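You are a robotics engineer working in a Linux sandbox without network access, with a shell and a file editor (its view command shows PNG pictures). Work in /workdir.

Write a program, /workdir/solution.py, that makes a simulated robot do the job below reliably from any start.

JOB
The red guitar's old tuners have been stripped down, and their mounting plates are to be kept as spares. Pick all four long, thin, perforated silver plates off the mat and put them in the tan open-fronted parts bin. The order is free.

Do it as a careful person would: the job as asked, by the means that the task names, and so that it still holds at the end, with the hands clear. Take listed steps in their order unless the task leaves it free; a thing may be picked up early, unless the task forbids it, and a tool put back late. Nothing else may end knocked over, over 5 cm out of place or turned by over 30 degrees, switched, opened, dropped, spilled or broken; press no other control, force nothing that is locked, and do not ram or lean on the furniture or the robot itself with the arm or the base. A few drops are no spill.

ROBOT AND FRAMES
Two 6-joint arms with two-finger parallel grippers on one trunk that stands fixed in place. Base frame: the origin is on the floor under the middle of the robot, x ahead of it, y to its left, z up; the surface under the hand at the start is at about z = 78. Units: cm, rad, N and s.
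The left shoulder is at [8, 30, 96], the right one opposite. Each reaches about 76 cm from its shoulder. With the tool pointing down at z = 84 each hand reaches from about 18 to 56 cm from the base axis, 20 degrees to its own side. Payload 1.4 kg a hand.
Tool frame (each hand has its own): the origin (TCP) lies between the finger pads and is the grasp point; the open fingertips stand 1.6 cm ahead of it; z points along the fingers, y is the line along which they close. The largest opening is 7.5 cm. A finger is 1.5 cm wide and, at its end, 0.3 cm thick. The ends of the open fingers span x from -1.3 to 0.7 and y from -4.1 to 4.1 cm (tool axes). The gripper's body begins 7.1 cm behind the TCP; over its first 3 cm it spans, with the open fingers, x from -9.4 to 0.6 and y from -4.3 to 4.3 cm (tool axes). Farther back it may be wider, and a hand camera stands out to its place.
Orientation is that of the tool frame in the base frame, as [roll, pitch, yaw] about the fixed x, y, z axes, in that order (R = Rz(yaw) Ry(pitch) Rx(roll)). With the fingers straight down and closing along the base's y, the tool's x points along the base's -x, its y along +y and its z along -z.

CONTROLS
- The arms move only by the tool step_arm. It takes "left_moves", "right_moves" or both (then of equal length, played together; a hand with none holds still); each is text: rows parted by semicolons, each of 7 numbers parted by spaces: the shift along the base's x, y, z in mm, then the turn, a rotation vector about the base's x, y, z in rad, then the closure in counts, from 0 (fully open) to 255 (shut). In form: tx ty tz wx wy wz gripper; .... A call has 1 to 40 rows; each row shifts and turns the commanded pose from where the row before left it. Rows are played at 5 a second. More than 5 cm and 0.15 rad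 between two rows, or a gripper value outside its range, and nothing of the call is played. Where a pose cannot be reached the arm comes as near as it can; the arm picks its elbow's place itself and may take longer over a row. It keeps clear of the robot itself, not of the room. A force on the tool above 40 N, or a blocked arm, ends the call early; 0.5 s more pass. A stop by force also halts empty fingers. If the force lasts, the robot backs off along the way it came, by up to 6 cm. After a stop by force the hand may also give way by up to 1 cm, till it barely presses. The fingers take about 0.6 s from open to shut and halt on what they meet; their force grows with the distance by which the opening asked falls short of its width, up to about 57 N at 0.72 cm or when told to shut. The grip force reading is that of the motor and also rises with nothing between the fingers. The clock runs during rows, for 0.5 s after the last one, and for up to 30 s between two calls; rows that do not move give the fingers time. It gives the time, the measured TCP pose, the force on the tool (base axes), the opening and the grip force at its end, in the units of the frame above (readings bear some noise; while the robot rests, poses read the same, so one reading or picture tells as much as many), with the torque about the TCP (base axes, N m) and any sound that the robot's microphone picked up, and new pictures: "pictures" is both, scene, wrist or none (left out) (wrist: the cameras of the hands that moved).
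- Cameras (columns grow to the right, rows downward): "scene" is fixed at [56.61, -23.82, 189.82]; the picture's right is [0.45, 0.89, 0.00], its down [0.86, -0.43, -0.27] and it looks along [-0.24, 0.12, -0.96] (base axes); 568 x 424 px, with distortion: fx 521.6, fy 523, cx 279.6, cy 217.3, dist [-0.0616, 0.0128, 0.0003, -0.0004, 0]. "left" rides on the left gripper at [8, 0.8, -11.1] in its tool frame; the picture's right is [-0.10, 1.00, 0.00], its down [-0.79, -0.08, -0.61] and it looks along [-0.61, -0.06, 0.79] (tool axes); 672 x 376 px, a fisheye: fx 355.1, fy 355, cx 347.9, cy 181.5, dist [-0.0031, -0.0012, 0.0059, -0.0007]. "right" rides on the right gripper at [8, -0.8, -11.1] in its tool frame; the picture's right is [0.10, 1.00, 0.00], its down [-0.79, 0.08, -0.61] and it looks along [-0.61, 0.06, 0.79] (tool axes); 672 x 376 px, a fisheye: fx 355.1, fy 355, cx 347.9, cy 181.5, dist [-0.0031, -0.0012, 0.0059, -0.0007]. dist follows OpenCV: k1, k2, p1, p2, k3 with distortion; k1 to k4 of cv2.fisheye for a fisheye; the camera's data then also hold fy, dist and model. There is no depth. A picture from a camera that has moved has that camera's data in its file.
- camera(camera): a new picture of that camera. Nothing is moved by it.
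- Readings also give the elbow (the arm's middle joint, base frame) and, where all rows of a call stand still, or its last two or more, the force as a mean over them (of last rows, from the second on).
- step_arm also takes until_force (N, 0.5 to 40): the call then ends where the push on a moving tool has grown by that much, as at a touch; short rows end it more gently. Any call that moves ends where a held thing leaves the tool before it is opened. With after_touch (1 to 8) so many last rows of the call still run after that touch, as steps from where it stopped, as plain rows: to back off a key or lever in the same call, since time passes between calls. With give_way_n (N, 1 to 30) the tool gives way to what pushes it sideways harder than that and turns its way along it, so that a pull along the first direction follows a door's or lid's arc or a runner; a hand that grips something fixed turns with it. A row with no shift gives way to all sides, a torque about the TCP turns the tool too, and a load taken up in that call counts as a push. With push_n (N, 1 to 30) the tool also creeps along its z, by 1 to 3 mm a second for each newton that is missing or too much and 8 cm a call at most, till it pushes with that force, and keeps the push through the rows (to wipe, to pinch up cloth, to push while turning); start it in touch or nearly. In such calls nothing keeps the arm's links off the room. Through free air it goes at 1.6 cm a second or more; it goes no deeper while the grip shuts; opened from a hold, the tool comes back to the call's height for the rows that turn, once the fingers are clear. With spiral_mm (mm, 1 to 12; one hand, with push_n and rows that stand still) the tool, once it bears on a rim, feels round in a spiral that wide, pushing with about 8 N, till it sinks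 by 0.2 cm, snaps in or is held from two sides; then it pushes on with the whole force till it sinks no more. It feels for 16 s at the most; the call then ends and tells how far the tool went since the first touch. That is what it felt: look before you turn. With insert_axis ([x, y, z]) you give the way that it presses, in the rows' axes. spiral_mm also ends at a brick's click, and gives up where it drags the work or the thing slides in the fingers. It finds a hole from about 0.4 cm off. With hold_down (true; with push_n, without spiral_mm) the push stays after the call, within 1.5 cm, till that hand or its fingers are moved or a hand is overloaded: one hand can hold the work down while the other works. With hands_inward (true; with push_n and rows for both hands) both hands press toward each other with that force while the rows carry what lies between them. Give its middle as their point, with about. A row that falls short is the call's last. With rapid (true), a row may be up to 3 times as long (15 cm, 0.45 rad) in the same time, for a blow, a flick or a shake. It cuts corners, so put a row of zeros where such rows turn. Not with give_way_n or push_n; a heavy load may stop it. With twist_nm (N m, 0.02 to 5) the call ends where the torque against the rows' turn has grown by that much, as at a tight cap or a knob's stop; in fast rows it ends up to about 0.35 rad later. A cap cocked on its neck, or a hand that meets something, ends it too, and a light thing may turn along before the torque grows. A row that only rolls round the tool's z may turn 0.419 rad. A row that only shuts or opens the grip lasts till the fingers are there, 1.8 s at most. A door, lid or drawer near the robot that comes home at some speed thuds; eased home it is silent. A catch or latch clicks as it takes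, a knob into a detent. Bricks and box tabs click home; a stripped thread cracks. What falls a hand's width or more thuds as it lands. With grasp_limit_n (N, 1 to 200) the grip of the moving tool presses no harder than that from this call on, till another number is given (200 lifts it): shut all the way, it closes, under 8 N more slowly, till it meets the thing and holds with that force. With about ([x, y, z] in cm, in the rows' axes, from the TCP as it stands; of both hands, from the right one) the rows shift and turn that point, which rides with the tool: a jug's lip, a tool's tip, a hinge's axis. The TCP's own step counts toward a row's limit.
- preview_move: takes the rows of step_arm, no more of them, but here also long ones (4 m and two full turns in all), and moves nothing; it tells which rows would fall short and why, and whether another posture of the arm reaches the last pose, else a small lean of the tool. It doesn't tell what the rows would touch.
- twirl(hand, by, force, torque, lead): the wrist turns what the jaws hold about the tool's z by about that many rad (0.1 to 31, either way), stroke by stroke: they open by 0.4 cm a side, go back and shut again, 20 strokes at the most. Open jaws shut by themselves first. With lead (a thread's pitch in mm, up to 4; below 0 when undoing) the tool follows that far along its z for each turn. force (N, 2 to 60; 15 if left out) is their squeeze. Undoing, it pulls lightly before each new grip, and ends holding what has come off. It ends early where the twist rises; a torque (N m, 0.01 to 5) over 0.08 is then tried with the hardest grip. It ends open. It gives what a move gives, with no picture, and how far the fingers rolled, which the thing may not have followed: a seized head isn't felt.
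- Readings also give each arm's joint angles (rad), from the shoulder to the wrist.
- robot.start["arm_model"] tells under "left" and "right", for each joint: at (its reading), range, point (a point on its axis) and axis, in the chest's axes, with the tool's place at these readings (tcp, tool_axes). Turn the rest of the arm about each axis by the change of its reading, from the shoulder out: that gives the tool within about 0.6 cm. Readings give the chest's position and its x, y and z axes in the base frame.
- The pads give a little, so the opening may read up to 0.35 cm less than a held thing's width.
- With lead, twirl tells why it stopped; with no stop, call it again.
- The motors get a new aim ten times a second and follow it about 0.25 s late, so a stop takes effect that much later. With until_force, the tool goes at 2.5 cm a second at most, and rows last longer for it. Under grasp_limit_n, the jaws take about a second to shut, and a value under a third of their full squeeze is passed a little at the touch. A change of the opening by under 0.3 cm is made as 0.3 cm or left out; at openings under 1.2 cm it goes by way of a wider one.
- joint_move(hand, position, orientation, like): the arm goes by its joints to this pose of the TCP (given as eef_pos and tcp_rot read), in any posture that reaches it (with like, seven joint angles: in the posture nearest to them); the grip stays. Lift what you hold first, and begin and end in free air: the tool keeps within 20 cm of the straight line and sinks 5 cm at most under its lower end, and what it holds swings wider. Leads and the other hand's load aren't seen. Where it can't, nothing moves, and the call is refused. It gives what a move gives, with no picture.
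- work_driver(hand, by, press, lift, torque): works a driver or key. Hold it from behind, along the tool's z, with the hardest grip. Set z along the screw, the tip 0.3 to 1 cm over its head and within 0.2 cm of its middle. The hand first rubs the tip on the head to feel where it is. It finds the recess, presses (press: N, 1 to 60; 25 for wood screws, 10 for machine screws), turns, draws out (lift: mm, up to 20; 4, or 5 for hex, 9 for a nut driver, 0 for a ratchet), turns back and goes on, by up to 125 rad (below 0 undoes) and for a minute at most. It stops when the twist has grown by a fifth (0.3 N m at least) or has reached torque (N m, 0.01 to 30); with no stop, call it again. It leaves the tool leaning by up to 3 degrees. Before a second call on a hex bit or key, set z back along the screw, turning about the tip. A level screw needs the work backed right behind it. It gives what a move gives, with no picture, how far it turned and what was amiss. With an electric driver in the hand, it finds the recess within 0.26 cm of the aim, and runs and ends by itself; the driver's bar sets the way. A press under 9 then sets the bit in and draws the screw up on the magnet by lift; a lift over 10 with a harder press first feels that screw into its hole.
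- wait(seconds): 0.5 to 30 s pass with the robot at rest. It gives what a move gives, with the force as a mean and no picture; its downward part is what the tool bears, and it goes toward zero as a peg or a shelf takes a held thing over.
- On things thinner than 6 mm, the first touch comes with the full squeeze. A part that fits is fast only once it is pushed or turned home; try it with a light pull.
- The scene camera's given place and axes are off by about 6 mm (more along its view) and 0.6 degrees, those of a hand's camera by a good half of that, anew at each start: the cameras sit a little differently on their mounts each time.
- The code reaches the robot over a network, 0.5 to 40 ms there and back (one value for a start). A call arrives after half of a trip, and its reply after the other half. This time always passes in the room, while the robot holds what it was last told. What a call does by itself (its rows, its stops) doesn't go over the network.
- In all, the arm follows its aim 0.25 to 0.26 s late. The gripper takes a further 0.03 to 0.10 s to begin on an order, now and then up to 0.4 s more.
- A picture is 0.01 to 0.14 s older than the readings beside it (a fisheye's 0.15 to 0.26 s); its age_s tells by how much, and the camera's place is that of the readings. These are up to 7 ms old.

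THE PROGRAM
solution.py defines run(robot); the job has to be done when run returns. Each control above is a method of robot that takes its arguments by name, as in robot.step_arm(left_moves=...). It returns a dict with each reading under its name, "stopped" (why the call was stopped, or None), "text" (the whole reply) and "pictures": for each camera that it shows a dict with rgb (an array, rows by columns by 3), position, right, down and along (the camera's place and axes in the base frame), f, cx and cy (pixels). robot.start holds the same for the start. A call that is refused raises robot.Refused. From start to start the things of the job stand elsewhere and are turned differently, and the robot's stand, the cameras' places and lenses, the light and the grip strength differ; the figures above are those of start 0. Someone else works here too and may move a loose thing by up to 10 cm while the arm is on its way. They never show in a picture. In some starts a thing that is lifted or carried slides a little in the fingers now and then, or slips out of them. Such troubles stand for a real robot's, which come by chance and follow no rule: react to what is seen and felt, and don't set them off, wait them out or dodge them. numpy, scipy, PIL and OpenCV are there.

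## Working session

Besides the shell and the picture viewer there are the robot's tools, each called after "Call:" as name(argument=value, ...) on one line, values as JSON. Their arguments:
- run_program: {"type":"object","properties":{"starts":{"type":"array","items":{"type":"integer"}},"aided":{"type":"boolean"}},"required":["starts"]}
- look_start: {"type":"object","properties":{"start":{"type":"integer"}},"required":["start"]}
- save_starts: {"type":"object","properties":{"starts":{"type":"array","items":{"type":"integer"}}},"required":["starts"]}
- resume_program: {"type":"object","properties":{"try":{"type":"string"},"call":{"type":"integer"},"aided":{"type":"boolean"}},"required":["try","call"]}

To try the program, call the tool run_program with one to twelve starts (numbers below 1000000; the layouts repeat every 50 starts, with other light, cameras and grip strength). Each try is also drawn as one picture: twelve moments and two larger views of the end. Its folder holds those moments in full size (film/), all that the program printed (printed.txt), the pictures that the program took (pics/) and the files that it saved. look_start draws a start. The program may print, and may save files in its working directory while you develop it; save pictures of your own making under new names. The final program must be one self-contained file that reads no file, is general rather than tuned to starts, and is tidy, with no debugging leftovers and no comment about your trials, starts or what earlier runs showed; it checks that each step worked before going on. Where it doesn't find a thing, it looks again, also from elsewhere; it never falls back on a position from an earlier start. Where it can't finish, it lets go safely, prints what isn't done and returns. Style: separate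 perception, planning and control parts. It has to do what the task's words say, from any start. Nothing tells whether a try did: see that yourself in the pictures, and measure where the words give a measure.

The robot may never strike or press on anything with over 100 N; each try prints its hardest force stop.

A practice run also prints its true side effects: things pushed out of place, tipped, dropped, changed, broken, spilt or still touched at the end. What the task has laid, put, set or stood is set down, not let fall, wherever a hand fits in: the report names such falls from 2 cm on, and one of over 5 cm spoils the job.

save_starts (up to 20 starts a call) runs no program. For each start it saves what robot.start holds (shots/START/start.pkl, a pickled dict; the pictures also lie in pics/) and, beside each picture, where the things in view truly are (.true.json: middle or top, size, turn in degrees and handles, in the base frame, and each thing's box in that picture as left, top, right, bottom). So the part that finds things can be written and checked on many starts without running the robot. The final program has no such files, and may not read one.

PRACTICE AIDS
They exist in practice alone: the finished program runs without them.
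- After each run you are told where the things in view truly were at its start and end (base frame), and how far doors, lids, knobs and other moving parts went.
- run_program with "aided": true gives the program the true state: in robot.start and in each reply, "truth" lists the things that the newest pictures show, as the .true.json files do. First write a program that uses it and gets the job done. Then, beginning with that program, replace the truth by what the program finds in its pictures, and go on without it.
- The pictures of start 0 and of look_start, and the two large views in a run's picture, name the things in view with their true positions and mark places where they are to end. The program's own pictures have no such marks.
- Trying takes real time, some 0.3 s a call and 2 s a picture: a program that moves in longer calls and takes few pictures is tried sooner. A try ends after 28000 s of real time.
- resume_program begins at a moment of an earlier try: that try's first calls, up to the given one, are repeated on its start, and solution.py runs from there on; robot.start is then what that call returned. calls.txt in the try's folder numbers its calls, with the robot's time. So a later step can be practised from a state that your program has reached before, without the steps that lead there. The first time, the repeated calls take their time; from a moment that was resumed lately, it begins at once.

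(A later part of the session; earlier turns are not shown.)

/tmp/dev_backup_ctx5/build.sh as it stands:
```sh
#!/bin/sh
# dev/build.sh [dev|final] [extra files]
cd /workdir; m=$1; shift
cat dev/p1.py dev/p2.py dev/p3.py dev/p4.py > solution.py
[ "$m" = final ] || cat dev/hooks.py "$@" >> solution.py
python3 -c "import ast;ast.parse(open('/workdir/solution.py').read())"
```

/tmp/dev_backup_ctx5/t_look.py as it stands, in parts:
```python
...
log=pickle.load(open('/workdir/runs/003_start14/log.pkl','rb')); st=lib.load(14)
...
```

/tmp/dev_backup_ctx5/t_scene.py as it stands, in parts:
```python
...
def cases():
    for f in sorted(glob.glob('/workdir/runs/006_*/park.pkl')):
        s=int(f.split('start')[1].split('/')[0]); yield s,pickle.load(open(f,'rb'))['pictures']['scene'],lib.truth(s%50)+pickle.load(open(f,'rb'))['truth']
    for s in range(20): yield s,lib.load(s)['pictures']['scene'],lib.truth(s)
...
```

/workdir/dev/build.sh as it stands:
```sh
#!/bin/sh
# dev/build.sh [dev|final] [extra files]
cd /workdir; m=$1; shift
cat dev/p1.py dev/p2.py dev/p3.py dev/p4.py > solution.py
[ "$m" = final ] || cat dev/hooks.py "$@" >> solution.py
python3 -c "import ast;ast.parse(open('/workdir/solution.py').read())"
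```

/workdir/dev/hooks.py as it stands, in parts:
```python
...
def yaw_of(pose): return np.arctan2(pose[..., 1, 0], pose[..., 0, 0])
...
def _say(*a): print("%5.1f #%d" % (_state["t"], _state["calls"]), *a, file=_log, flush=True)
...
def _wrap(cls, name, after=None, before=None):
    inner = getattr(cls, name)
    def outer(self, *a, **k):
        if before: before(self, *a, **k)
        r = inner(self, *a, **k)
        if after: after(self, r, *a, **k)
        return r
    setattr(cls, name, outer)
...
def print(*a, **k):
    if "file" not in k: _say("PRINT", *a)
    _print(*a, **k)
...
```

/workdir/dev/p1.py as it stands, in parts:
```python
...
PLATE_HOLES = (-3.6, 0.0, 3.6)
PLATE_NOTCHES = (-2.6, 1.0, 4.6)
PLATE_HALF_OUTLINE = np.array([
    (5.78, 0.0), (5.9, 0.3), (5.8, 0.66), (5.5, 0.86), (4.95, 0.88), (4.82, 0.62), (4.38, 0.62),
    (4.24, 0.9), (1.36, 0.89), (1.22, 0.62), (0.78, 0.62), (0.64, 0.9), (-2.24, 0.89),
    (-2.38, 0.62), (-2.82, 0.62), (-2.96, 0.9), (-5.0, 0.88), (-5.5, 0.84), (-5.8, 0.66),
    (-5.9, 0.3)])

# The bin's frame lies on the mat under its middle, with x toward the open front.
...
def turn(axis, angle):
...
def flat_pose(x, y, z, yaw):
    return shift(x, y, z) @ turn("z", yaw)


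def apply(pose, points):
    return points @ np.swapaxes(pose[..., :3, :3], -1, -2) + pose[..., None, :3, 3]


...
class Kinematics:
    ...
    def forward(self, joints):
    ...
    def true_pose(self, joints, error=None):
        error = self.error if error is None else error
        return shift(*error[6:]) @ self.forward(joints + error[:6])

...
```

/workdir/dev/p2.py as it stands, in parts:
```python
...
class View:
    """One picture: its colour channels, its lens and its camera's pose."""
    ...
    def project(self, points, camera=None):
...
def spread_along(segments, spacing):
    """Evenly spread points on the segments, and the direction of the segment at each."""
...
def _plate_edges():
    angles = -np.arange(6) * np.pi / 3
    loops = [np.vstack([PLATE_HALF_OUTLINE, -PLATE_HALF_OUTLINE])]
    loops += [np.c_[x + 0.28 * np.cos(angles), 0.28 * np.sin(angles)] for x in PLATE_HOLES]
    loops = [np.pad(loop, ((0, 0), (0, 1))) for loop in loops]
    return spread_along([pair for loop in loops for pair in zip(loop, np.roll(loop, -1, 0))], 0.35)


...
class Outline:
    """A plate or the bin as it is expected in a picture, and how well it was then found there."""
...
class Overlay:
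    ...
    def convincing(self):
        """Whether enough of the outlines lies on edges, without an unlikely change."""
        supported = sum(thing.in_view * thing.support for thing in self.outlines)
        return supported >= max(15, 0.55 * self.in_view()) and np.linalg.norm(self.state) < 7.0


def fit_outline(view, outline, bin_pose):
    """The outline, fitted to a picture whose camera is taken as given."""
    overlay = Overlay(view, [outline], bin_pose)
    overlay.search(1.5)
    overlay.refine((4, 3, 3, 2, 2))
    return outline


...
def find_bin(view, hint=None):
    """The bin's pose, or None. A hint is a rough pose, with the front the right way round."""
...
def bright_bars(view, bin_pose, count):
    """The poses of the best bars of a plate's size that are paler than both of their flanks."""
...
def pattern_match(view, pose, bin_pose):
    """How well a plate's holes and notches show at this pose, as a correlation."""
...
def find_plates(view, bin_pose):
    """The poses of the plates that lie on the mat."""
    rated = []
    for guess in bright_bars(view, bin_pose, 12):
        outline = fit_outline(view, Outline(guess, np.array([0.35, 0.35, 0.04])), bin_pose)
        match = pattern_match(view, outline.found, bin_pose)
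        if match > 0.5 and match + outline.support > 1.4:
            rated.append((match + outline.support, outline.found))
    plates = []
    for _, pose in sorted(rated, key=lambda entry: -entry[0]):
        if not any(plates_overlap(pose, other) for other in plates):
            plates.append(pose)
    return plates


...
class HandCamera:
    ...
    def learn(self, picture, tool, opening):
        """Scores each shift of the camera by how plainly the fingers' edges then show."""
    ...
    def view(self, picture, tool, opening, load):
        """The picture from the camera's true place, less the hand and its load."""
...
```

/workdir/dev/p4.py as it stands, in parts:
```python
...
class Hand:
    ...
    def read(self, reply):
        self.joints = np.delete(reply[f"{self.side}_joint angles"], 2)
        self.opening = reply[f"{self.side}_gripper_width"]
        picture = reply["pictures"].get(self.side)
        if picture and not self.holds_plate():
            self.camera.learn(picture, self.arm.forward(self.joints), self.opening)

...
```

View /workdir/runs/020_start154/film.png

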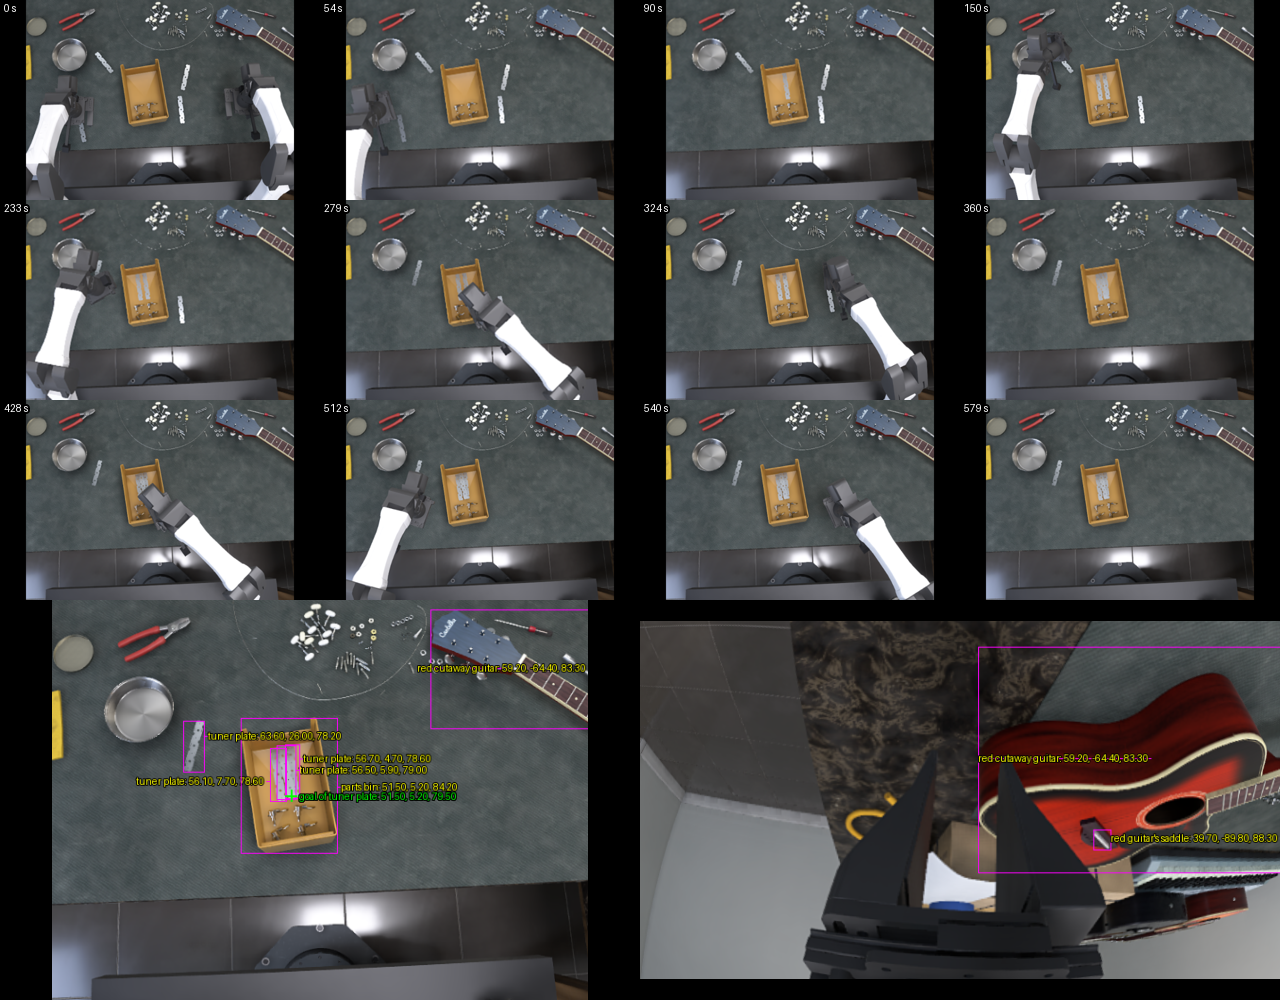

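```bash
cd /workdir; cat dev/lib.py | head -40; cat > dev/t_flip.py <<'E'
import sys, json, numpy as np, cv2
exec(open('/workdir/dev/p1.py').read()+open('/workdir/dev/p2.py').read())
def load(path):
    d=json.load(open(path+'.json')); d['rgb']=cv2.imread(path+'.png')[:,:,::-1]
    d.setdefault('f',d.get('fx')); d.setdefault('model','brown'); return d
if __name__=="__main__":
    pic=load(sys.argv[1]); print({k:v for k,v in pic.items() if k!='rgb'})
    v=View(pic); b=find_bin(v)
    tiles=[]
    for g in bright_bars(v,b,6):
        o=fit_outline(v,Outline(g,np.array([.35,.35,.04])),b)
        print(o.found[:2,3].round(1), round(o.support,2), round(pattern_match(v,o.found,b),2), round(pattern_match(v,o.found@np.diag([1,-1,-1,1]),b),2))
        u,w=np.meshgrid(np.arange(-7,7,.025),np.arange(-2,2,.025))
        px=v.project(apply(o.found,np.dstack([u,w,0*u]))).astype(np.float32)
        tiles.append(cv2.remap(np.ascontiguousarray(pic['rgb'][:,:,::-1]),px,None,cv2.INTER_CUBIC))
    cv2.imwrite('/workdir/dev/a.png',np.vstack(tiles[:3]))
E
ls runs/020_start154/pics | head -90 | grep scene.png | tr '\n' ' '; python3 dev/t_flip.py runs/020_start154/pics/169_scene; cp dev/a.png dev/b.png;  python3 dev/t_flip.py $(ls runs/020_start154/pics/*scene.png | sed -n 2p | sed 's/.png//'); python3 -c "
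import cv2,numpy as np
cv2.imwrite('/workdir/dev/m0.png',np.hstack([cv2.imread('/workdir/dev/a.png'),cv2.imread('/workdir/dev/b.png')]))"
```

```text
import numpy as np, cv2, pickle, json
from scipy.spatial.transform import Rotation as Rot
DOWN=np.diag([-1.,1,-1])
def Rz(a): return Rot.from_euler('z',a).as_matrix()
def Ry(a): return Rot.from_euler('y',a).as_matrix()
def Rx(a): return Rot.from_euler('x',a).as_matrix()
def pose(r,h): return np.array(r[h+'_eef_pos'],float), Rot.from_euler('xyz',r[h+'_tcp_rot']).as_matrix()
class Arm:
    def __init__(s,robot,h):
        s.robot=robot; s.h=h; s.p,s.R=pose(robot.start,h); s.g=0; s.last=robot.start
    def rows(s,p,R,g=None,step=4.0,astep=0.13,n=None):
        g=s.g if g is None else g
        d=np.array(p,float)-s.p; w=Rot.from_matrix(R@s.R.T).as_rotvec()
        n=n or max(1,int(np.ceil(max(np.linalg.norm(d)/step,np.linalg.norm(w)/astep))))
        s.p=np.array(p,float); s.R=R; s.g=g
        return [' '.join('%.4f'%v for v in [*(d*10/n),*(w/n)])+' %d'%g]*n
    def go(s,p=None,R=None,g=None,step=4.0,hold=0,n=None,**kw):
        p=s.p if p is None else p; R=s.R if R is None else R
        rows=s.rows(p,R,g,step,n=n)
        rows+=['0 0 0 0 0 0 %d'%s.g]*hold
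        r=s.robot.step_arm(**{s.h+'_moves':';'.join(rows)},**kw)
        s.last=r; s.show(r); return r
    def show(s,r):
        p,R=pose(r,s.h)
        print(s.h,'t',r['t'],'cmd',np.round(s.p,2),'err',np.round(p-s.p,2),'rot',np.round(np.degrees(Rot.from_matrix(R@s.R.T).as_rotvec()),1),'F',r[s.h+'_ft_force'],'w',r[s.h+'_gripper_width'],r[s.h+'_finger_force'],r['stopped'])

class Kin:
    """closed-form kinematics"""
    def __init__(s,start,h):
        m=start['arm_model'][h]; o=np.array(start['chest position'],float)
        s.at=np.array(m['at']); s.rng=np.array(m['range']); s.P=np.array(m['point'])+o; s.A=np.array(m['axis'],float)
        s.tcp=np.array(m['tcp'])+o; s.R0=np.array(m['tool_axes']).T
        u,_,v=np.linalg.svd(s.R0); s.R0=u@v
    def fk(s,q):
        R=np.eye(3); t=np.zeros(3)
        for i in (0,1,3,4,5,6):
            a=s.A[i]/np.linalg.norm(s.A[i]); Ri=Rot.from_rotvec(a*(q[i]-s.at[i])).as_matrix()
            t=R@(s.P[i]-Ri@s.P[i])+t; R=R@Ri
        return R@s.tcp+t, R@s.R0

000_scene.png 007_scene.png 010_scene.png 013_scene.png 016_scene.png 019_scene.png 022_scene.png 024_scene.png 026_scene.png 034_scene.png 046_scene.png 049_scene.png 051_scene.png 053_scene.png 064_scene.png 075_scene.png 078_scene.png 080_scene.png 082_scene.png 099_scene.png 101_scene.png 103_scene.png 105_scene.png 118_scene.png 120_scene.png {'position': [26.95, 1.5, 184.3], 'right': [-0.0618, -0.9981, 0.0], 'down': [-0.9763, 0.0604, -0.2079], 'along': [0.2075, -0.0128, -0.9782], 'f': 539.7, 'cx': 279.6, 'cy': 217.3, 'fy': 541.1, 'dist': [-0.0616, 0.0128, 0.0003, -0.0004, 0], 'model': 'radial', 'age_s': 0.023}
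[64.5 26.1] 0.85 0.49 0.93
[68.  56.5] 0.49 0.07 -0.03
[87.8 -1.9] 0.47 0.17 0.15
[70.5 56.7] 0.57 0.14 0.15
[ 79.4 -35.7] 0.46 0.05 0.02
[17.4  1.4] 0.43 0.09 0.07
{'position': [26.95, 1.5, 184.3], 'right': [-0.0618, -0.9981, 0.0], 'down': [-0.9763, 0.0604, -0.2079], 'along': [0.2075, -0.0128, -0.9782], 'f': 539.7, 'cx': 279.6, 'cy': 217.3, 'fy': 541.1, 'dist': [-0.0616, 0.0128, 0.0003, -0.0004, 0], 'model': 'radial', 'age_s': 0.05}
[45.9 -9.4] 1.0 0.95 0.51
[69.1 22.9] 1.0 0.96 0.51
[ 60.1 -12.5] 1.0 0.95 0.5
[40.6 32.8] 1.0 0.94 0.54
[ 55.4 -11.1] 0.5 0.12 0.01
[68.  56.5] 0.52 0.07 -0.03
```

View /workdir/dev/m0.png

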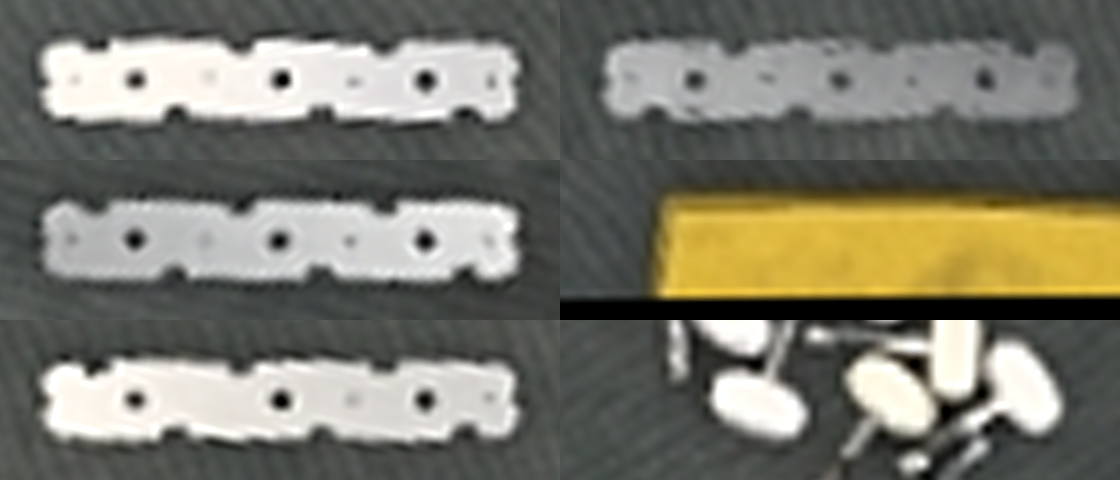

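```bash
cd /workdir; python3 - <<'E'
import glob,re
for f in sorted(glob.glob('runs/*/log.txt')):
    L=open(f).read().split('\n')
    for i,l in enumerate(L):
        if 'PRINT' in l and 'left the fingers' in l:
            t=[x for x in L[:i] if 'TOUCH' in x][-1]; s0=[x for x in L[:i] if 'survey' in x][-1]; s=[x for x in L[i:] if 'survey' in x][:1]
            print(f[5:-8], t[10:120]); print('     ', s0[10:150]); print('     ', s[0][10:150] if s else None)
E
cat dev/t_scene.py; cat dev/t_look.py | head -60
```

```text
007_start14 TOUCH left  plate [38.08 11.51] cost 1.2 at [-1.8  0. ] pitch 25 roll 0 room 2.6 slack 0.38
      survey [42.65 -3.45] -179 [(38.1, 11.5, 116), (28.5, -20.7, 31)] laid 2
      survey [42.65 -3.45] -179 [(37.2, 14.2, 116), (28.5, -20.7, 31)] laid 2
009_start5 TOUCH left  plate [43.24 14.36] cost 1.4 at [ 1.8 -0. ] pitch 25 roll 0 room 2.2 slack 0.50
      survey [44.92 -3.  ] -1 [(50.7, -18.3, 81), (42.7, -18.0, 90), (43.2, 14.4, 98)] laid 1
      survey [44.92 -3.  ] -1 [(50.7, -18.3, 81), (42.7, -18.0, 89), (42.9, 13.8, 97)] laid 1
009_start5 TOUCH left  plate [42.88 13.77] cost 3.3 at [-3.6  0. ] pitch 8 roll 0 room 4.3 slack 0.50
      survey [44.92 -3.  ] -1 [(42.9, 13.8, 97)] laid 3
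       survey [44.92 -2.99] -1 [(42.8, 14.5, 96)] laid 3
009_start6 TOUCH right  plate [ 32.94 -18.43] cost 1.1 at [-1.8  0. ] pitch 16 roll 0 room 7.6 slack 0.30
      survey [52.08  1.02] -87 [(38.1, -3.1, 89), (48.9, 24.5, 147), (32.9, -18.4, 55)] laid 1
      survey [52.08  1.02] -87 [(38.1, -3.1, 89), (48.8, 24.5, 147), (32.1, -20.7, 55)] laid 1
009_start9 TOUCH left  plate [52.65 39.36] cost 4.6 at [-3.6  0. ] pitch 16 roll -4 room 3.8 slack 0.33
      survey [49.91 10.25] 12 [(52.6, 39.4, 77)] laid 3
      survey [49.92 10.25] 12 [(52.1, 39.0, 78)] laid 3
012_start63 TOUCH right  plate [ 36.35 -19.62] cost 1.8 at [-1.26 -0.01] pitch 8 roll 4 room 2.5 slack 0.35
      survey [43.47 -2.22] 4 [(64.3, 7.9, 34), (36.4, -19.6, 133)] laid 2
      survey [43.47 -2.21] 4 [(64.3, 7.9, 34), (34.9, -20.3, 138)] laid 2
016_start118  TOUCH left  plate [39.6  -5.11] cost 2.5 at [ 2.49 -0.01] pitch 16 roll 4 room 1.8 slack 0.23
       survey [48.52  7.99] 180 [(39.6, -5.1, 168)] laid 3
       survey [48.51  7.99] 180 [(39.5, -4.8, 175)] laid 3
019_start109 TOUCH left  plate [44.84 26.32] cost 1.1 at [ 2.48 -0.  ] pitch 25 roll 0 room 3.1 slack 0.46
      survey [50.8   9.82] 12 [(44.8, 26.3, 173), (53.8, 39.2, 77), (51.2, -6.7, 166), (28.7, -8.0, 3)] laid 0
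      survey [50.8   9.83] 12 [(46.3, 26.2, 172), (53.8, 39.2, 77), (51.2, -6.7, 166), (28.7, -8.0, 3)] laid 0
019_start109 TOUCH left  plate [46.25 26.17] cost 2.8 at [-3.06  0.  ] pitch 8 roll 0 room 3.6 slack 0.49
      survey [50.8   9.83] 12 [(46.3, 26.2, 172), (53.8, 39.2, 77), (51.2, -6.7, 166), (28.7, -8.0, 3)] laid 0
      survey [50.8   9.83] 12 [(45.5, 26.5, 170), (51.2, -6.7, 166), (53.8, 39.2, 77), (28.7, -8.0, 3)] laid 0
019_start109  TOUCH left  plate [28.68 -8.05] cost 4.1 at [4.28 0.  ] pitch 25 roll 0 room 4.2 slack 0.30
       survey [50.81  9.82] 12 [(28.7, -8.1, 3)] laid 3
       survey [50.8   9.82] 12 [(28.5, -7.6, 3)] laid 3
020_start150 TOUCH right  plate [ 20.92 -37.35] cost 8.5 at [2.34 0.01] pitch 8 roll -4 room 3.6 slack 0.10
      survey [ 32.91 -24.19] 113 [] laid 3
      survey [ 32.91 -24.19] 113 [] laid 3
020_start154 TOUCH left  plate [68.06 24.64] cost 4.7 at [ 2.37 -0.03] pitch 40 roll 4 room 6.3 slack 0.11
      survey [52.14  5.39] 6 [(68.1, 24.6, 161)] laid 2
      survey [52.14  5.39] 6 [] laid 2
import sys,time,glob,pickle; sys.path.insert(0,'/workdir/dev')
import lib
exec(open('/workdir/dev/p1.py').read()+open('/workdir/dev/p2.py').read())
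np.set_printoptions(precision=2,suppress=True,linewidth=200)
def cases():
    for f in sorted(glob.glob('/workdir/runs/006_*/park.pkl')):
        s=int(f.split('start')[1].split('/')[0]); yield s,pickle.load(open(f,'rb'))['pictures']['scene'],lib.truth(s%50)+pickle.load(open(f,'rb'))['truth']
    for s in range(20): yield s,lib.load(s)['pictures']['scene'],lib.truth(s)
if __name__=='__main__':
  for s,pic,T in cases():
    v=View(pic); t0=time.time(); B=find_bin(v); t1=time.time()
    b=[t for t in T if t['name']=='parts bin'][0]; TB=flat_pose(*b['centre'][:2],78,np.radians(b['yaw']-90))
    if B is None: print(s,'NO BIN'); continue
    o=fit_outline(v,Outline(B,np.array([.3,.3,.02]),True),B); o2=fit_outline(v,Outline(B@turn('z',np.pi),np.array([.7,.7,.05]),True),B)
    P=[flat_pose(*t['centre'],np.radians(t['yaw'])) for t in T if t['name']=='tuner plate']; P=[B@np.linalg.inv(TB)@p for p in P]
    good=[];bad=[]
    for g in bright_bars(v,B,12):
        q=fit_outline(v,Outline(g,np.array([.35,.35,.04])),B); m=pattern_match(v,q.pose,B)
        d=[np.linalg.norm(q.pose[:2,3]-p[:2,3]) for p in P]; txt='%.2f/%.2f'%(q.support,m)
        (good if min(d)<1.5 else bad).append((q.support+m,txt+('(%.1f)'%min(d) if min(d)<4 else '')))
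    print(s,'bin',(B-TB)[:2,3],'%.1f'%np.degrees(yaw_of(np.linalg.inv(TB)@B)),'sup %.2f/%.2f busy %.2f'%(o.support,o2.support,busier_at_back(v,B)),*[g[1] for g in good],'|',*[g[1] for g in sorted(bad)[::-1][:2]],'%.1f %.1f'%(t1-t0,time.time()-t1))
exec(open('/workdir/dev/t_scene.py').read().split("if __name__")[0])
log=pickle.load(open('/workdir/runs/003_start14/log.pkl','rb')); st=lib.load(14)
bench=survey(View(log[0][1]['pictures']['scene'])); print(len(bench.plates))
arms={h:Kinematics(st,h) for h in('left','right')}
def draw(v,ov):
    im=v.lens['rgb'][:,:,::-1].copy(); im[v.open<.5]//=2
    for t in ov.outlines:
        for u in t.edges(v,ov.camera,t.found,ov.bin_pose)[1]: cv2.circle(im,tuple(int(round(x)) for x in u),1,(0,0,255),-1)
    return im
ims=[]
for h,r,cmd in log[1:]:
    q=np.delete(r[h+'_joint angles'],2); arm=arms[h]; v=hand_view(r['pictures'][h],arm.forward(q),r[h+'_gripper_width'])
    fresh=Kinematics(st,h); t0=time.time(); o1=locate_hand(v,fresh,q,bench); t1=time.time()-t0
    arm.covariance=arm.covariance+np.diag(arm.ERROR_DRIFT**2); o2=locate_hand(v,arm,q,bench); before=arm.true_pose(q)
    arm.error=arm.error+o2.change; arm.covariance=o2.covariance
    g=lambda a,b:'%.2f %.1f'%(gap_between(a,b)[0],np.degrees(gap_between(a,b)[1]))
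    print(h[0],'innov',g(before,arm.true_pose(q)),'fresh',g(fresh.true_pose(q,o1.change),arm.true_pose(q)),'surp %.1f %.1f'%(o1.surprise,o2.surprise),*['%d:%.2f'%(t.in_view,t.support) for t in o2.outlines if t.in_view],'%.1fs'%t1)
    ims.append(draw(v,o2))
for a in arms.values(): print(a.error)
cv2.imwrite('/workdir/dev/a.png',np.vstack([np.hstack([ims[j] for j in js]) for js in ((0,3),(8,12),(16,22))]))
```

```bash
cd /workdir; cat dev/p1.py dev/p2.py > /tmp/old12.py; python3 - <<'E'
def sub(f,a,b):
    s=open(f).read(); assert s.count(a)==1,(f,a,s.count(a)); open(f,'w').write(s.replace(a,b))
p1,p2,p3,p4=['dev/p%d.py'%i for i in (1,2,3,4)]
sub(p1,'''PLATE_NOTCHES = (-2.6, 1.0, 4.6)
PLATE_HALF_OUTLINE = np.array([
    (5.78, 0.0), (5.9, 0.3), (5.8, 0.66), (5.5, 0.86), (4.95, 0.88), (4.82, 0.62), (4.38, 0.62),
    (4.24, 0.9), (1.36, 0.89), (1.22, 0.62), (0.78, 0.62), (0.64, 0.9), (-2.24, 0.89),
    (-2.38, 0.62), (-2.82, 0.62), (-2.96, 0.9), (-5.0, 0.88), (-5.5, 0.84), (-5.8, 0.66),
    (-5.9, 0.3)])
''','''PLATE_NOTCHES = (-2.6, 1.0, 4.6)        # along one long side; mirrored on an upturned plate
# A quarter of the outline, with gaps wherever either face has a notch.
PLATE_QUARTER = [[(5.78, 0.0), (5.9, 0.3), (5.8, 0.66), (5.5, 0.85), (4.97, 0.88)],
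                 [(4.24, 0.9), (2.96, 0.9)], [(2.24, 0.89), (1.36, 0.89)], [(0.64, 0.9), (0, 0.9)]]
''')
sub(p2,'''    angles = -np.arange(6) * np.pi / 3
    loops = [np.vstack([PLATE_HALF_OUTLINE, -PLATE_HALF_OUTLINE])]
    loops += [np.c_[x + 0.28 * np.cos(angles), 0.28 * np.sin(angles)] for x in PLATE_HOLES]
    loops = [np.pad(loop, ((0, 0), (0, 1))) for loop in loops]
    return spread_along([pair for loop in loops for pair in zip(loop, np.roll(loop, -1, 0))], 0.35)
''','''    """The edges that both faces of a plate have, each with the metal on its left."""
    angles = -np.arange(7) * np.pi / 3
    lines = [(np.array(line) * (x, y))[::x * y]
             for x, y in itertools.product((1, -1), repeat=2) for line in PLATE_QUARTER]
    lines += [np.c_[x + 0.28 * np.cos(angles), 0.28 * np.sin(angles)] for x in PLATE_HOLES]
    lines = [np.pad(line, ((0, 0), (0, 1))) for line in lines]
    return spread_along([pair for line in lines for pair in zip(line, line[1:])], 0.24)
''')
sub(p2,'''        match = pattern_match(view, outline.found, bin_pose)
''','''        match = max(pattern_match(view, outline.found @ turn("x", angle), bin_pose)
                    for angle in (0, np.pi))
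''')
E
cat > dev/t_neutral.py <<'E'
import sys,glob,pickle,numpy as np,types
sys.path.insert(0,'/workdir/dev'); import lib
from multiprocessing import Pool
old,new={}, {}
for ns,src in ((old,open('/tmp/old12.py').read()),(new,open('/workdir/dev/p1.py').read()+open('/workdir/dev/p2.py').read())):
    ns['__name__']='__main__'; exec(src,ns)
print(len(old['PLATE_EDGES'][0]),len(new['PLATE_EDGES'][0]))
np.set_printoptions(precision=2,suppress=True,linewidth=200)
def run(d):
    s=int(d.split('start')[1]); st=lib.load(s%50); out=[]
    L=pickle.load(open(d+'/looks.pkl','rb'))
    cams={h:old['HandCamera']() for h in('left','right')}
    for k in L:
        h=k['side']; res=[]
        arm=old['Kinematics'](st,h); tool=arm.forward(k['joints'])
        if k['load'] is None: cams[h].learn(k['pictures'][h],tool,k['opening'])
        for ns in (old,new):
            arm=ns['Kinematics'](st,h); arm.error=k['error']-k['change']*k['ok']; arm.covariance=k['cov']+np.diag(arm.ERROR_DRIFT**2)*0.5
            v=cams[h].view(k['pictures'][h],tool,k['opening'],k['load'])
            o=ns['locate_hand'](v,arm,k['joints'],types.SimpleNamespace(bin=k['bin'],plates=k['plates']))
            T=arm.true_pose(k['joints'],arm.error+o.change)
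            res.append((o,T))
        (a,Ta),(b,Tb)=res
        for x,y in zip(a.outlines[1:],b.outlines[1:]):
            if x.in_view>20 and np.linalg.norm(x.found[:3,3]-Ta[:3,3])<10:
                tip=lambda o,T:(np.linalg.inv(o.found)@T@np.r_[old['FINGERTIP'],1])[:3]
                out.append([*(tip(x,Ta)-tip(y,Tb)),x.in_view,y.in_view,x.support,y.support,a.convincing(),b.convincing()])
    return out
if __name__=='__main__':
    with Pool(8) as p: R=np.array(sum(p.map(run,sorted(glob.glob('/workdir/runs/019_*'))+sorted(glob.glob('/workdir/runs/012_*'))),[]),float)
    good=R[:,5]>0.45
    print(len(R),good.sum(),'rms',np.sqrt((R[good,:3]**2).mean(0)),'max',np.abs(R[good,:3]).max(0),'mean',R[good,3:].mean(0),'min',R[good,3:].min(0))
    print(R[~good|(R[:,7]!=R[:,8])|(R[:,6]<0.7)])
E
nproc; OMP_NUM_THREADS=1 python3 dev/t_neutral.py
cat > dev/t_scene2.py <<'E'
exec(open('/workdir/dev/t_scene.py').read().split("if __name__")[0])
lo=[];hi=[]
for s,pic,T in cases():
    v=View(pic); B=find_bin(v)
    if B is None: print(s,'nobin'); continue
    b=[t for t in T if t['name']=='parts bin'][0]; TB=flat_pose(*b['centre'][:2],78,np.radians(b['yaw']-90))
    P=[B@np.linalg.inv(TB)@flat_pose(*t['centre'],np.radians(t['yaw'])) for t in T if t['name']=='tuner plate']
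    for g in bright_bars(v,B,12):
        q=fit_outline(v,Outline(g,np.array([.35,.35,.04])),B); m=max(pattern_match(v,q.found@turn('x',a),B) for a in(0,np.pi))
        d=min(np.linalg.norm(q.found[:2,3]-p[:2,3]) for p in P)
        (hi if d<1.5 else lo).append((round(m+q.support,2),round(m,2),round(q.support,2),s,round(d,1),q.in_view))
print(len(hi),[tuple(map(float,x)) for x in sorted(hi)[:10]]); print([tuple(map(float,x)) for x in sorted(lo)[-10:]])
E
python3 dev/t_scene2.py; python3 dev/t_flip.py runs/020_start154/pics/169_scene | sed -n 2p
```

```text
2
98 90
172 165 rms [0.03 0.01 0.02] max [0.11 0.04 0.08] mean [76.79 69.67  0.95  0.96  1.    1.  ] min [30.   28.    0.66  0.63  1.    1.  ]
[[ 0.1  -0.01  0.02 92.   81.    0.32  0.36  1.    1.  ]
 [-0.05  0.05  0.01 98.   90.    0.01  0.02  0.    0.  ]
 [-0.07 -0.48 -0.07 70.   62.    0.04  0.1   1.    1.  ]
 [-0.51  0.85 -0.01 75.   90.    0.08  0.13  0.    0.  ]
 [-0.03 -0.01  0.05 93.   83.    0.15  0.13  0.    1.  ]
 [ 0.    0.01 -0.01 93.   83.    0.26  0.33  0.    0.  ]
 [ 0.02 -0.01 -0.04 56.   51.    0.68  0.65  1.    1.  ]
 [ 0.21  0.61  0.05 85.   83.    0.06  0.06  1.    1.  ]
 [-0.01  0.    0.   98.   90.    0.66  0.63  1.    1.  ]]
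112 [(0.52, -0.1599999964237213, 0.67, 8.0, 1.0, 76.0), (1.56, 0.7599999904632568, 0.8, 59.0, 0.4, 90.0), (1.65, 0.7599999904632568, 0.89, 8.0, 0.1, 90.0), (1.73, 0.7599999904632568, 0.97, 14.0, 0.2, 90.0), (1.78, 0.8700000047683716, 0.91, 52.0, 0.1, 90.0), (1.81, 0.8700000047683716, 0.94, 53.0, 0.3, 90.0), (1.81, 0.9200000166893005, 0.89, 6.0, 0.1, 90.0), (1.82, 0.8899999856948853, 0.93, 15.0, 0.1, 90.0), (1.83, 0.9100000262260437, 0.92, 59.0, 0.2, 90.0), (1.87, 0.8799999952316284, 0.99, 0.0, 0.2, 90.0)]
[(0.89, 0.10999999940395355, 0.78, 2.0, 14.8, 90.0), (0.9, 0.14000000059604645, 0.76, 50.0, 28.3, 90.0), (0.9, 0.27000001072883606, 0.63, 14.0, 38.9, 90.0), (0.95, 0.20999999344348907, 0.74, 18.0, 18.2, 90.0), (1.12, 0.3799999952316284, 0.74, 55.0, 3.6, 80.0), (1.15, 0.550000011920929, 0.6, 52.0, 3.4, 90.0), (1.2, 0.5600000023841858, 0.64, 12.0, 3.3, 90.0), (1.2, 0.5699999928474426, 0.63, 58.0, 3.6, 90.0), (1.29, 0.5600000023841858, 0.72, 18.0, 3.7, 90.0), (1.34, 0.6899999976158142, 0.64, 5.0, 3.5, 90.0)]
[64.5 26.1] 1.0 0.49 0.93
```

```bash
cd /workdir; dev/build.sh dev; sed -n 140,146p runs/020_start154/calls.txt | cut -c1-100
```

```text
140 348.0 s step_arm
141 349.2 s step_arm
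142 352.3 s step_arm
143 359.9 s step_arm
144 359.9 s camera
145 367.8 s step_arm
146 368.8 s step_arm
```

Call:
resume_program(try="020_start154", call=143, aided=true)

```text
start 154: the program ran to its end; ended at 663 s after 81 calls; force stops 0; side effects: none; picture: runs/021_start154/film.png
truly, at the start (base frame, cm): tuner plate middle [59.8, -12.5, 78.2], turned -16.0 degrees; parts bin middle [51.5, 5.2, 84.2], turned 97.0 degrees; tuner plate middle [45.7, -9.7, 78.2], turned 3.0 degrees; tuner plate middle [68.1, 22.8, 78.2], turned -143.0 degrees; tuner plate middle [39.6, 32.2, 78.2], turned 12.0 degrees; stock tuner middle [43.1, 8.2, 79.5], turned 0.0 degrees; stock tuner middle [47.3, 8.8, 79.5], turned -18.0 degrees; stock tuner key middle [44.6, 6.4, 79.6], turned to 0.0 degrees (shut 0.0, open 360.0); stock tuner key middle [48.1, 6.6, 79.6], turned to 0.0 degrees (shut 0.0, open 360.0); stock tuner middle [43.8, 2.8, 79.5], turned -9.0 degrees; stock tuner middle [48.0, 3.4, 79.5], turned -28.0 degrees; stock tuner key middle [45.0, 0.8, 79.6], turned to 0.0 degrees (shut 0.0, open 360.0); stock tuner key middle [48.5, 1.1, 79.6], turned to 0.0 degrees (shut 0.0, open 360.0); steel parts dish middle [71.0, 37.0, 80.1], turned -90.0 degrees; red guitar low E-string tuning key middle [74.3, -36.4, 85.0], turned to 0.0 degrees (shut 0.0, open 360.0); red guitar A-string tuning key middle [76.5, -33.3, 84.5], turned to 0.0 degrees (shut 0.0, open 360.0)
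truly, at the end (base frame, cm): tuner plate middle [56.1, 7.8, 78.6], turned 9.0 degrees; parts bin middle [51.5, 5.2, 84.2], turned 97.0 degrees; tuner plate middle [56.6, 5.8, 78.8], turned 11.0 degrees; tuner plate middle [56.2, 5.0, 79.5], turned -173.0 degrees; tuner plate middle [56.8, 4.7, 78.6], turned 4.0 degrees; red guitar's saddle middle [39.7, -89.8, 88.3], turned -128.0 degrees; red cutaway guitar middle [59.2, -64.4, 83.3], turned -128.0 degrees
truly, parts that move: stock tuner key turns from 0 (shut) to 360 (open) degrees: 0 at the start, 0 to 0.1 on the way, 0.1 at the end; stock tuner key turns from 0 (shut) to 360 (open) degrees: 0 at the start, 0 to 0.1 on the way, 0.1 at the end; stock tuner key turns from 0 (shut) to 360 (open) degrees: 0 at the start, 0 to 0.1 on the way, 0.1 at the end; stock tuner key turns from 0 (shut) to 360 (open) degrees: 0 at the start, 0 to 0.1 on the way, 0.1 at the end; red guitar low E-string tuning key turns from 0 (shut) to 360 (open) degrees: 0 at the start, 0 to 0 on the way, 0 at the end; red guitar A-string tuning key turns from 0 (shut) to 360 (open) degrees: 0 at the start, 0 to 0 on the way, 0 at the end; low E tuner turns from -1 (shut) to 1 (open) degrees: -0 at the start, -0 to -0 on the way, -0 at the end; low E string post turns from 0 (shut) to 360 (open) degrees: -0 at the start, -0 to -0 on the way, -0 at the end
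Not done: 1 of 4 plates were laid in the bin, and no more are found.
```

```bash
cd /workdir; cat > dev/h_fall.py <<'E'


# ---- dev hack: false "bin moved" while holding; scene camera finds no tan patch ----
_flags = {"held": 0, "holding": False}
_bhm = bin_has_moved
def bin_has_moved(bench, view):
    if _flags["holding"]:
        _flags["held"] += 1
        if _flags["held"] in (2, 5): return True
    return _bhm(bench, view)
_wrap(Hand, "take_views", lambda s, r: _flags.update(holding=s.load is not None))
_tp = tan_patches
def tan_patches(view):
    return _tp(view) if view.lens["model"] == "fisheye" else []
_wrap(Job, "look_for_bin", lambda s, r, h, p: _say("HINT", s.bin_hint is not None and (s.bin_hint[:2, 3], np.degrees(yaw_of(s.bin_hint)))))
E
dev/build.sh dev dev/h_fall.py
```

```text
(no output)
```

Call:
run_program(starts=[151,155,157,166], aided=true)

```text
start 151: the program ran to its end; ended at 132 s after 55 calls; force stops 0; side effects: none; picture: runs/022_start151/film.png
truly, at the start (base frame, cm): tuner plate middle [48.3, -24.9, 78.2], turned 18.0 degrees; parts bin middle [44.5, -9.0, 84.2], turned 76.0 degrees; tuner plate middle [27.4, -20.9, 78.2], turned -90.0 degrees; tuner plate middle [62.7, 6.1, 78.2], turned 169.0 degrees; tuner plate middle [38.2, 9.6, 78.2], turned 128.0 degrees; stock tuner key middle [40.2, -11.7, 79.6], turned to 0.0 degrees (shut 0.0, open 360.0); stock tuner middle [40.6, -9.4, 79.5], turned -49.0 degrees; stock tuner key middle [41.9, -6.4, 79.6], turned to 0.0 degrees (shut 0.0, open 360.0); stock tuner key middle [38.5, -5.3, 79.6], turned to 0.0 degrees (shut 0.0, open 360.0); stock tuner middle [41.9, -4.1, 79.5], turned -40.0 degrees; steel parts dish middle [66.0, 22.0, 80.1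], turned -90.0 degrees; polishing cloth middle [64.0, 48.0, 78.7], its own corners [[55.2, 53.3, 78.3], [57.1, 39.8, 78.6], [72.9, 41.7, 78.7], [70.8, 56.5, 78.4]], 95% lying open; loose string post middle [73.9, -27.4, 78.3], turned -151.0 degrees; red guitar low E-string tuning key middle [69.3, -51.4, 85.0], turned to 0.0 degrees (shut 0.0, open 360.0); red guitar A-string tuning key middle [71.5, -48.3, 84.5], turned to 0.0 degrees (shut 0.0, open 360.0); loose string post middle [75.1, -25.8, 78.3], turned -175.0 degrees
truly, at the end (base frame, cm): tuner plate middle [48.3, -24.9, 78.2], turned 18.0 degrees; parts bin middle [44.5, -9.0, 84.2], turned 76.0 degrees; tuner plate middle [27.4, -20.9, 78.2], turned -90.0 degrees; tuner plate middle [62.7, 6.1, 78.2], turned 169.0 degrees; tuner plate middle [38.2, 9.6, 78.2], turned 128.0 degrees; red cutaway guitar middle [54.2, -79.4, 83.3], turned -128.0 degrees
truly, parts that move: stock tuner key turns from 0 (shut) to 360 (open) degrees: 0 at the start, 0 to 0 on the way, 0 at the end; stock tuner key turns from 0 (shut) to 360 (open) degrees: 0 at the start, 0 to 0 on the way, 0 at the end; stock tuner key turns from 0 (shut) to 360 (open) degrees: 0 at the start, 0 to 0 on the way, 0 at the end; red guitar low E-string tuning key turns from 0 (shut) to 360 (open) degrees: 0 at the start, 0 to 0 on the way, 0 at the end; red guitar A-string tuning key turns from 0 (shut) to 360 (open) degrees: 0 at the start, 0 to 0 on the way, 0 at the end; red guitar D-string tuning key turns from 0 (shut) to 360 (open) degrees: 0 at the start, 0 to 0 on the way, 0 at the end; stock tuner key turns from 0 (shut) to 360 (open) degrees: 0 at the start, 0 to 0 on the way, 0 at the end; stock tuner post turns from 0 (shut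) to 360 (open) degrees: 0 at the start, 0 to 0 on the way, 0 at the end
Not done: 0 of 4 plates were laid in the bin, and the bin can't be found.

start 155: the program ran to its end; ended at 132 s after 55 calls; force stops 0; side effects: none; picture: runs/022_start155/film.png
truly, at the start (base frame, cm): tuner plate middle [50.6, -18.1, 78.2], turned 81.0 degrees; parts bin middle [44.8, -2.9, 84.2], turned 89.0 degrees; tuner plate middle [42.6, -17.8, 78.2], turned -90.0 degrees; tuner plate middle [41.6, 29.3, 78.2], turned -137.0 degrees; tuner plate middle [43.1, 14.5, 78.2], turned 98.0 degrees; stock tuner key middle [41.2, -6.5, 79.6], turned to 0.0 degrees (shut 0.0, open 360.0); stock tuner key middle [37.7, -6.3, 79.6], turned to 0.0 degrees (shut 0.0, open 360.0); stock tuner middle [41.0, -4.2, 79.5], turned -36.0 degrees; stock tuner middle [36.8, -4.2, 79.5], turned -18.0 degrees; steel parts dish middle [66.0, 27.0, 80.1], turned -90.0 degrees; stock tuner middle [36.9, 1.3, 79.5], turned -9.0 degrees; stock tuner middle [41.1, 1.2, 79.5], turned -27.0 degrees; stock tuner key middle [41.7, -1.0, 79.6], turned to 0.0 degrees (shut 0.0, open 360.0); stock tuner key middle [38.2, -0.7, 79.6], turned to 0.0 degrees (shut 0.0, open 360.0); red guitar low E-string tuning key middle [69.3, -46.4, 85.0], turned to 0.0 degrees (shut 0.0, open 360.0); red guitar A-string tuning key middle [71.5, -43.3, 84.5], turned to 0.0 degrees (shut 0.0, open 360.0)
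truly, at the end (base frame, cm): tuner plate middle [50.6, -18.1, 78.2], turned 81.0 degrees; parts bin middle [44.8, -2.9, 84.2], turned 89.0 degrees; tuner plate middle [42.6, -17.8, 78.2], turned -90.0 degrees; tuner plate middle [41.6, 29.3, 78.2], turned -137.0 degrees; tuner plate middle [43.1, 14.5, 78.2], turned 98.0 degrees; red cutaway guitar middle [54.2, -74.4, 83.3], turned -128.0 degrees
truly, parts that move: stock tuner key turns from 0 (shut) to 360 (open) degrees: 0 at the start, 0 to 0 on the way, 0 at the end; stock tuner key turns from 0 (shut) to 360 (open) degrees: 0 at the start, 0 to 0 on the way, 0 at the end; stock tuner key turns from 0 (shut) to 360 (open) degrees: 0 at the start, 0 to 0 on the way, 0 at the end; stock tuner key turns from 0 (shut) to 360 (open) degrees: 0 at the start, 0 to 0 on the way, 0 at the end; red guitar low E-string tuning key turns from 0 (shut) to 360 (open) degrees: 0 at the start, 0 to 0 on the way, 0 at the end; red guitar A-string tuning key turns from 0 (shut) to 360 (open) degrees: 0 at the start, 0 to 0 on the way, 0 at the end; red guitar D-string tuning key turns from 0 (shut) to 360 (open) degrees: 0 at the start, 0 to 0 on the way, 0 at the end; stock tuner post turns from 0 (shut) to 360 (open) degrees: 0 at the start, 0 to 0 on the way, 0 at the end
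Not done: 0 of 4 plates were laid in the bin, and the bin can't be found.

start 157: the program ran to its end; ended at 132 s after 55 calls; force stops 0; side effects: none; picture: runs/022_start157/film.png
truly, at the start (base frame, cm): tuner plate middle [48.8, -15.5, 78.2], turned -9.0 degrees; parts bin middle [42.5, 4.7, 84.2], turned -9.0 degrees; tuner plate middle [29.4, -13.8, 78.2], turned 148.0 degrees; tuner plate middle [45.3, 24.6, 78.2], turned -162.0 degrees; tuner plate middle [28.2, 25.5, 78.2], turned -73.0 degrees; stock tuner key middle [40.1, 12.2, 79.6], turned to 0.0 degrees (shut 0.0, open 360.0); stock tuner middle [42.3, 12.8, 79.5], turned -116.0 degrees; stock tuner key middle [45.6, 11.0, 79.6], turned to 0.0 degrees (shut 0.0, open 360.0); stock tuner middle [47.7, 11.9, 79.5], turned -107.0 degrees; stock tuner key middle [39.4, 8.7, 79.6], turned to 0.0 degrees (shut 0.0, open 360.0); stock tuner middle [41.7, 8.6, 79.5], turned -134.0 degrees; stock tuner key middle [44.8, 7.5, 79.6], turned to 0.0 degrees (shut 0.0, open 360.0); stock tuner middle [47.1, 7.8, 79.5], turned -125.0 degrees; steel parts dish middle [66.0, 32.0, 80.1], turned -90.0 degrees; red guitar low E-string tuning key middle [69.3, -41.4, 85.0], turned to 0.0 degrees (shut 0.0, open 360.0); red guitar A-string tuning key middle [71.5, -38.3, 84.5], turned to 0.0 degrees (shut 0.0, open 360.0)
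truly, at the end (base frame, cm): tuner plate middle [48.8, -15.5, 78.2], turned -9.0 degrees; parts bin middle [42.5, 4.7, 84.2], turned -9.0 degrees; tuner plate middle [29.4, -13.8, 78.2], turned 148.0 degrees; tuner plate middle [45.3, 24.6, 78.2], turned -162.0 degrees; tuner plate middle [28.2, 25.5, 78.2], turned -73.0 degrees; red guitar's saddle middle [34.7, -94.8, 88.3], turned -128.0 degrees; red cutaway guitar middle [54.2, -69.4, 83.3], turned -128.0 degrees
truly, parts that move: stock tuner key turns from 0 (shut) to 360 (open) degrees: 0 at the start, 0 to 0 on the way, 0 at the end; stock tuner key turns from 0 (shut) to 360 (open) degrees: 0 at the start, 0 to 0 on the way, 0 at the end; stock tuner key turns from 0 (shut) to 360 (open) degrees: 0 at the start, 0 to 0 on the way, 0 at the end; stock tuner key turns from 0 (shut) to 360 (open) degrees: 0 at the start, 0 to 0 on the way, 0 at the end; red guitar low E-string tuning key turns from 0 (shut) to 360 (open) degrees: 0 at the start, 0 to 0 on the way, 0 at the end; red guitar A-string tuning key turns from 0 (shut) to 360 (open) degrees: 0 at the start, 0 to 0 on the way, 0 at the end; low E tuner turns from -1 (shut) to 1 (open) degrees: -0 at the start, -0 to -0 on the way, -0 at the end; low E string post turns from 0 (shut) to 360 (open) degrees: -0 at the start, -0 to -0 on the way, -0 at the end
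Not done: 0 of 4 plates were laid in the bin, and the bin can't be found.

start 166: the program ran to its end; ended at 133 s after 55 calls; force stops 0; side effects: none; picture: runs/022_start166/film.png
truly, at the start (base frame, cm): tuner plate middle [65.5, -15.7, 78.2], turned 26.0 degrees; parts bin middle [41.5, -4.6, 84.2], turned 87.0 degrees; tuner plate middle [48.0, -20.6, 78.2], turned 17.0 degrees; tuner plate middle [62.2, 9.9, 78.2], turned 176.0 degrees; tuner plate middle [38.7, 16.9, 78.2], turned -88.0 degrees; stock tuner key middle [37.8, -8.1, 79.6], turned to 0.0 degrees (shut 0.0, open 360.0); stock tuner key middle [34.3, -7.8, 79.6], turned to 0.0 degrees (shut 0.0, open 360.0); stock tuner middle [37.7, -5.8, 79.5], turned -37.0 degrees; stock tuner middle [33.5, -5.7, 79.5], turned -19.0 degrees; stock tuner key middle [38.4, -2.6, 79.6], turned to 0.0 degrees (shut 0.0, open 360.0); stock tuner key middle [34.9, -2.2, 79.6], turned to 0.0 degrees (shut 0.0, open 360.0); stock tuner middle [37.9, -0.3, 79.5], turned -28.0 degrees; stock tuner middle [33.7, -0.2, 79.5], turned -10.0 degrees; steel parts dish middle [71.0, 27.0, 80.1], turned -90.0 degrees; red guitar low E-string tuning key middle [74.3, -46.4, 85.0], turned to 0.0 degrees (shut 0.0, open 360.0); polishing cloth middle [69.0, 53.0, 78.7], its own corners [[60.2, 58.3, 78.3], [62.1, 44.8, 78.6], [77.9, 46.7, 78.7], [75.8, 61.5, 78.4]], 95% lying open
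truly, at the end (base frame, cm): tuner plate middle [65.5, -15.7, 78.2], turned 26.0 degrees; parts bin middle [41.5, -4.6, 84.2], turned 87.0 degrees; tuner plate middle [48.0, -20.6, 78.2], turned 17.0 degrees; tuner plate middle [62.2, 9.9, 78.2], turned 176.0 degrees; tuner plate middle [38.7, 16.9, 78.2], turned -88.0 degrees; red cutaway guitar middle [59.2, -74.4, 83.3], turned -128.0 degrees
truly, parts that move: stock tuner key turns from 0 (shut) to 360 (open) degrees: 0 at the start, 0 to 0 on the way, 0 at the end; stock tuner key turns from 0 (shut) to 360 (open) degrees: 0 at the start, 0 to 0 on the way, 0 at the end; stock tuner key turns from 0 (shut) to 360 (open) degrees: 0 at the start, 0 to 0 on the way, 0 at the end; stock tuner key turns from 0 (shut) to 360 (open) degrees: 0 at the start, 0 to 0 on the way, 0 at the end; red guitar low E-string tuning key turns from 0 (shut) to 360 (open) degrees: 0 at the start, 0 to 0 on the way, 0 at the end; red guitar A-string tuning key turns from 0 (shut) to 360 (open) degrees: 0 at the start, 0 to 0 on the way, 0 at the end; red guitar D-string tuning key turns from 0 (shut) to 360 (open) degrees: 0 at the start, 0 to 0 on the way, 0 at the end; stock tuner post turns from 0 (shut) to 360 (open) degrees: 0 at the start, 0 to 0 on the way, 0 at the end
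Not done: 0 of 4 plates were laid in the bin, and the bin can't be found.
```

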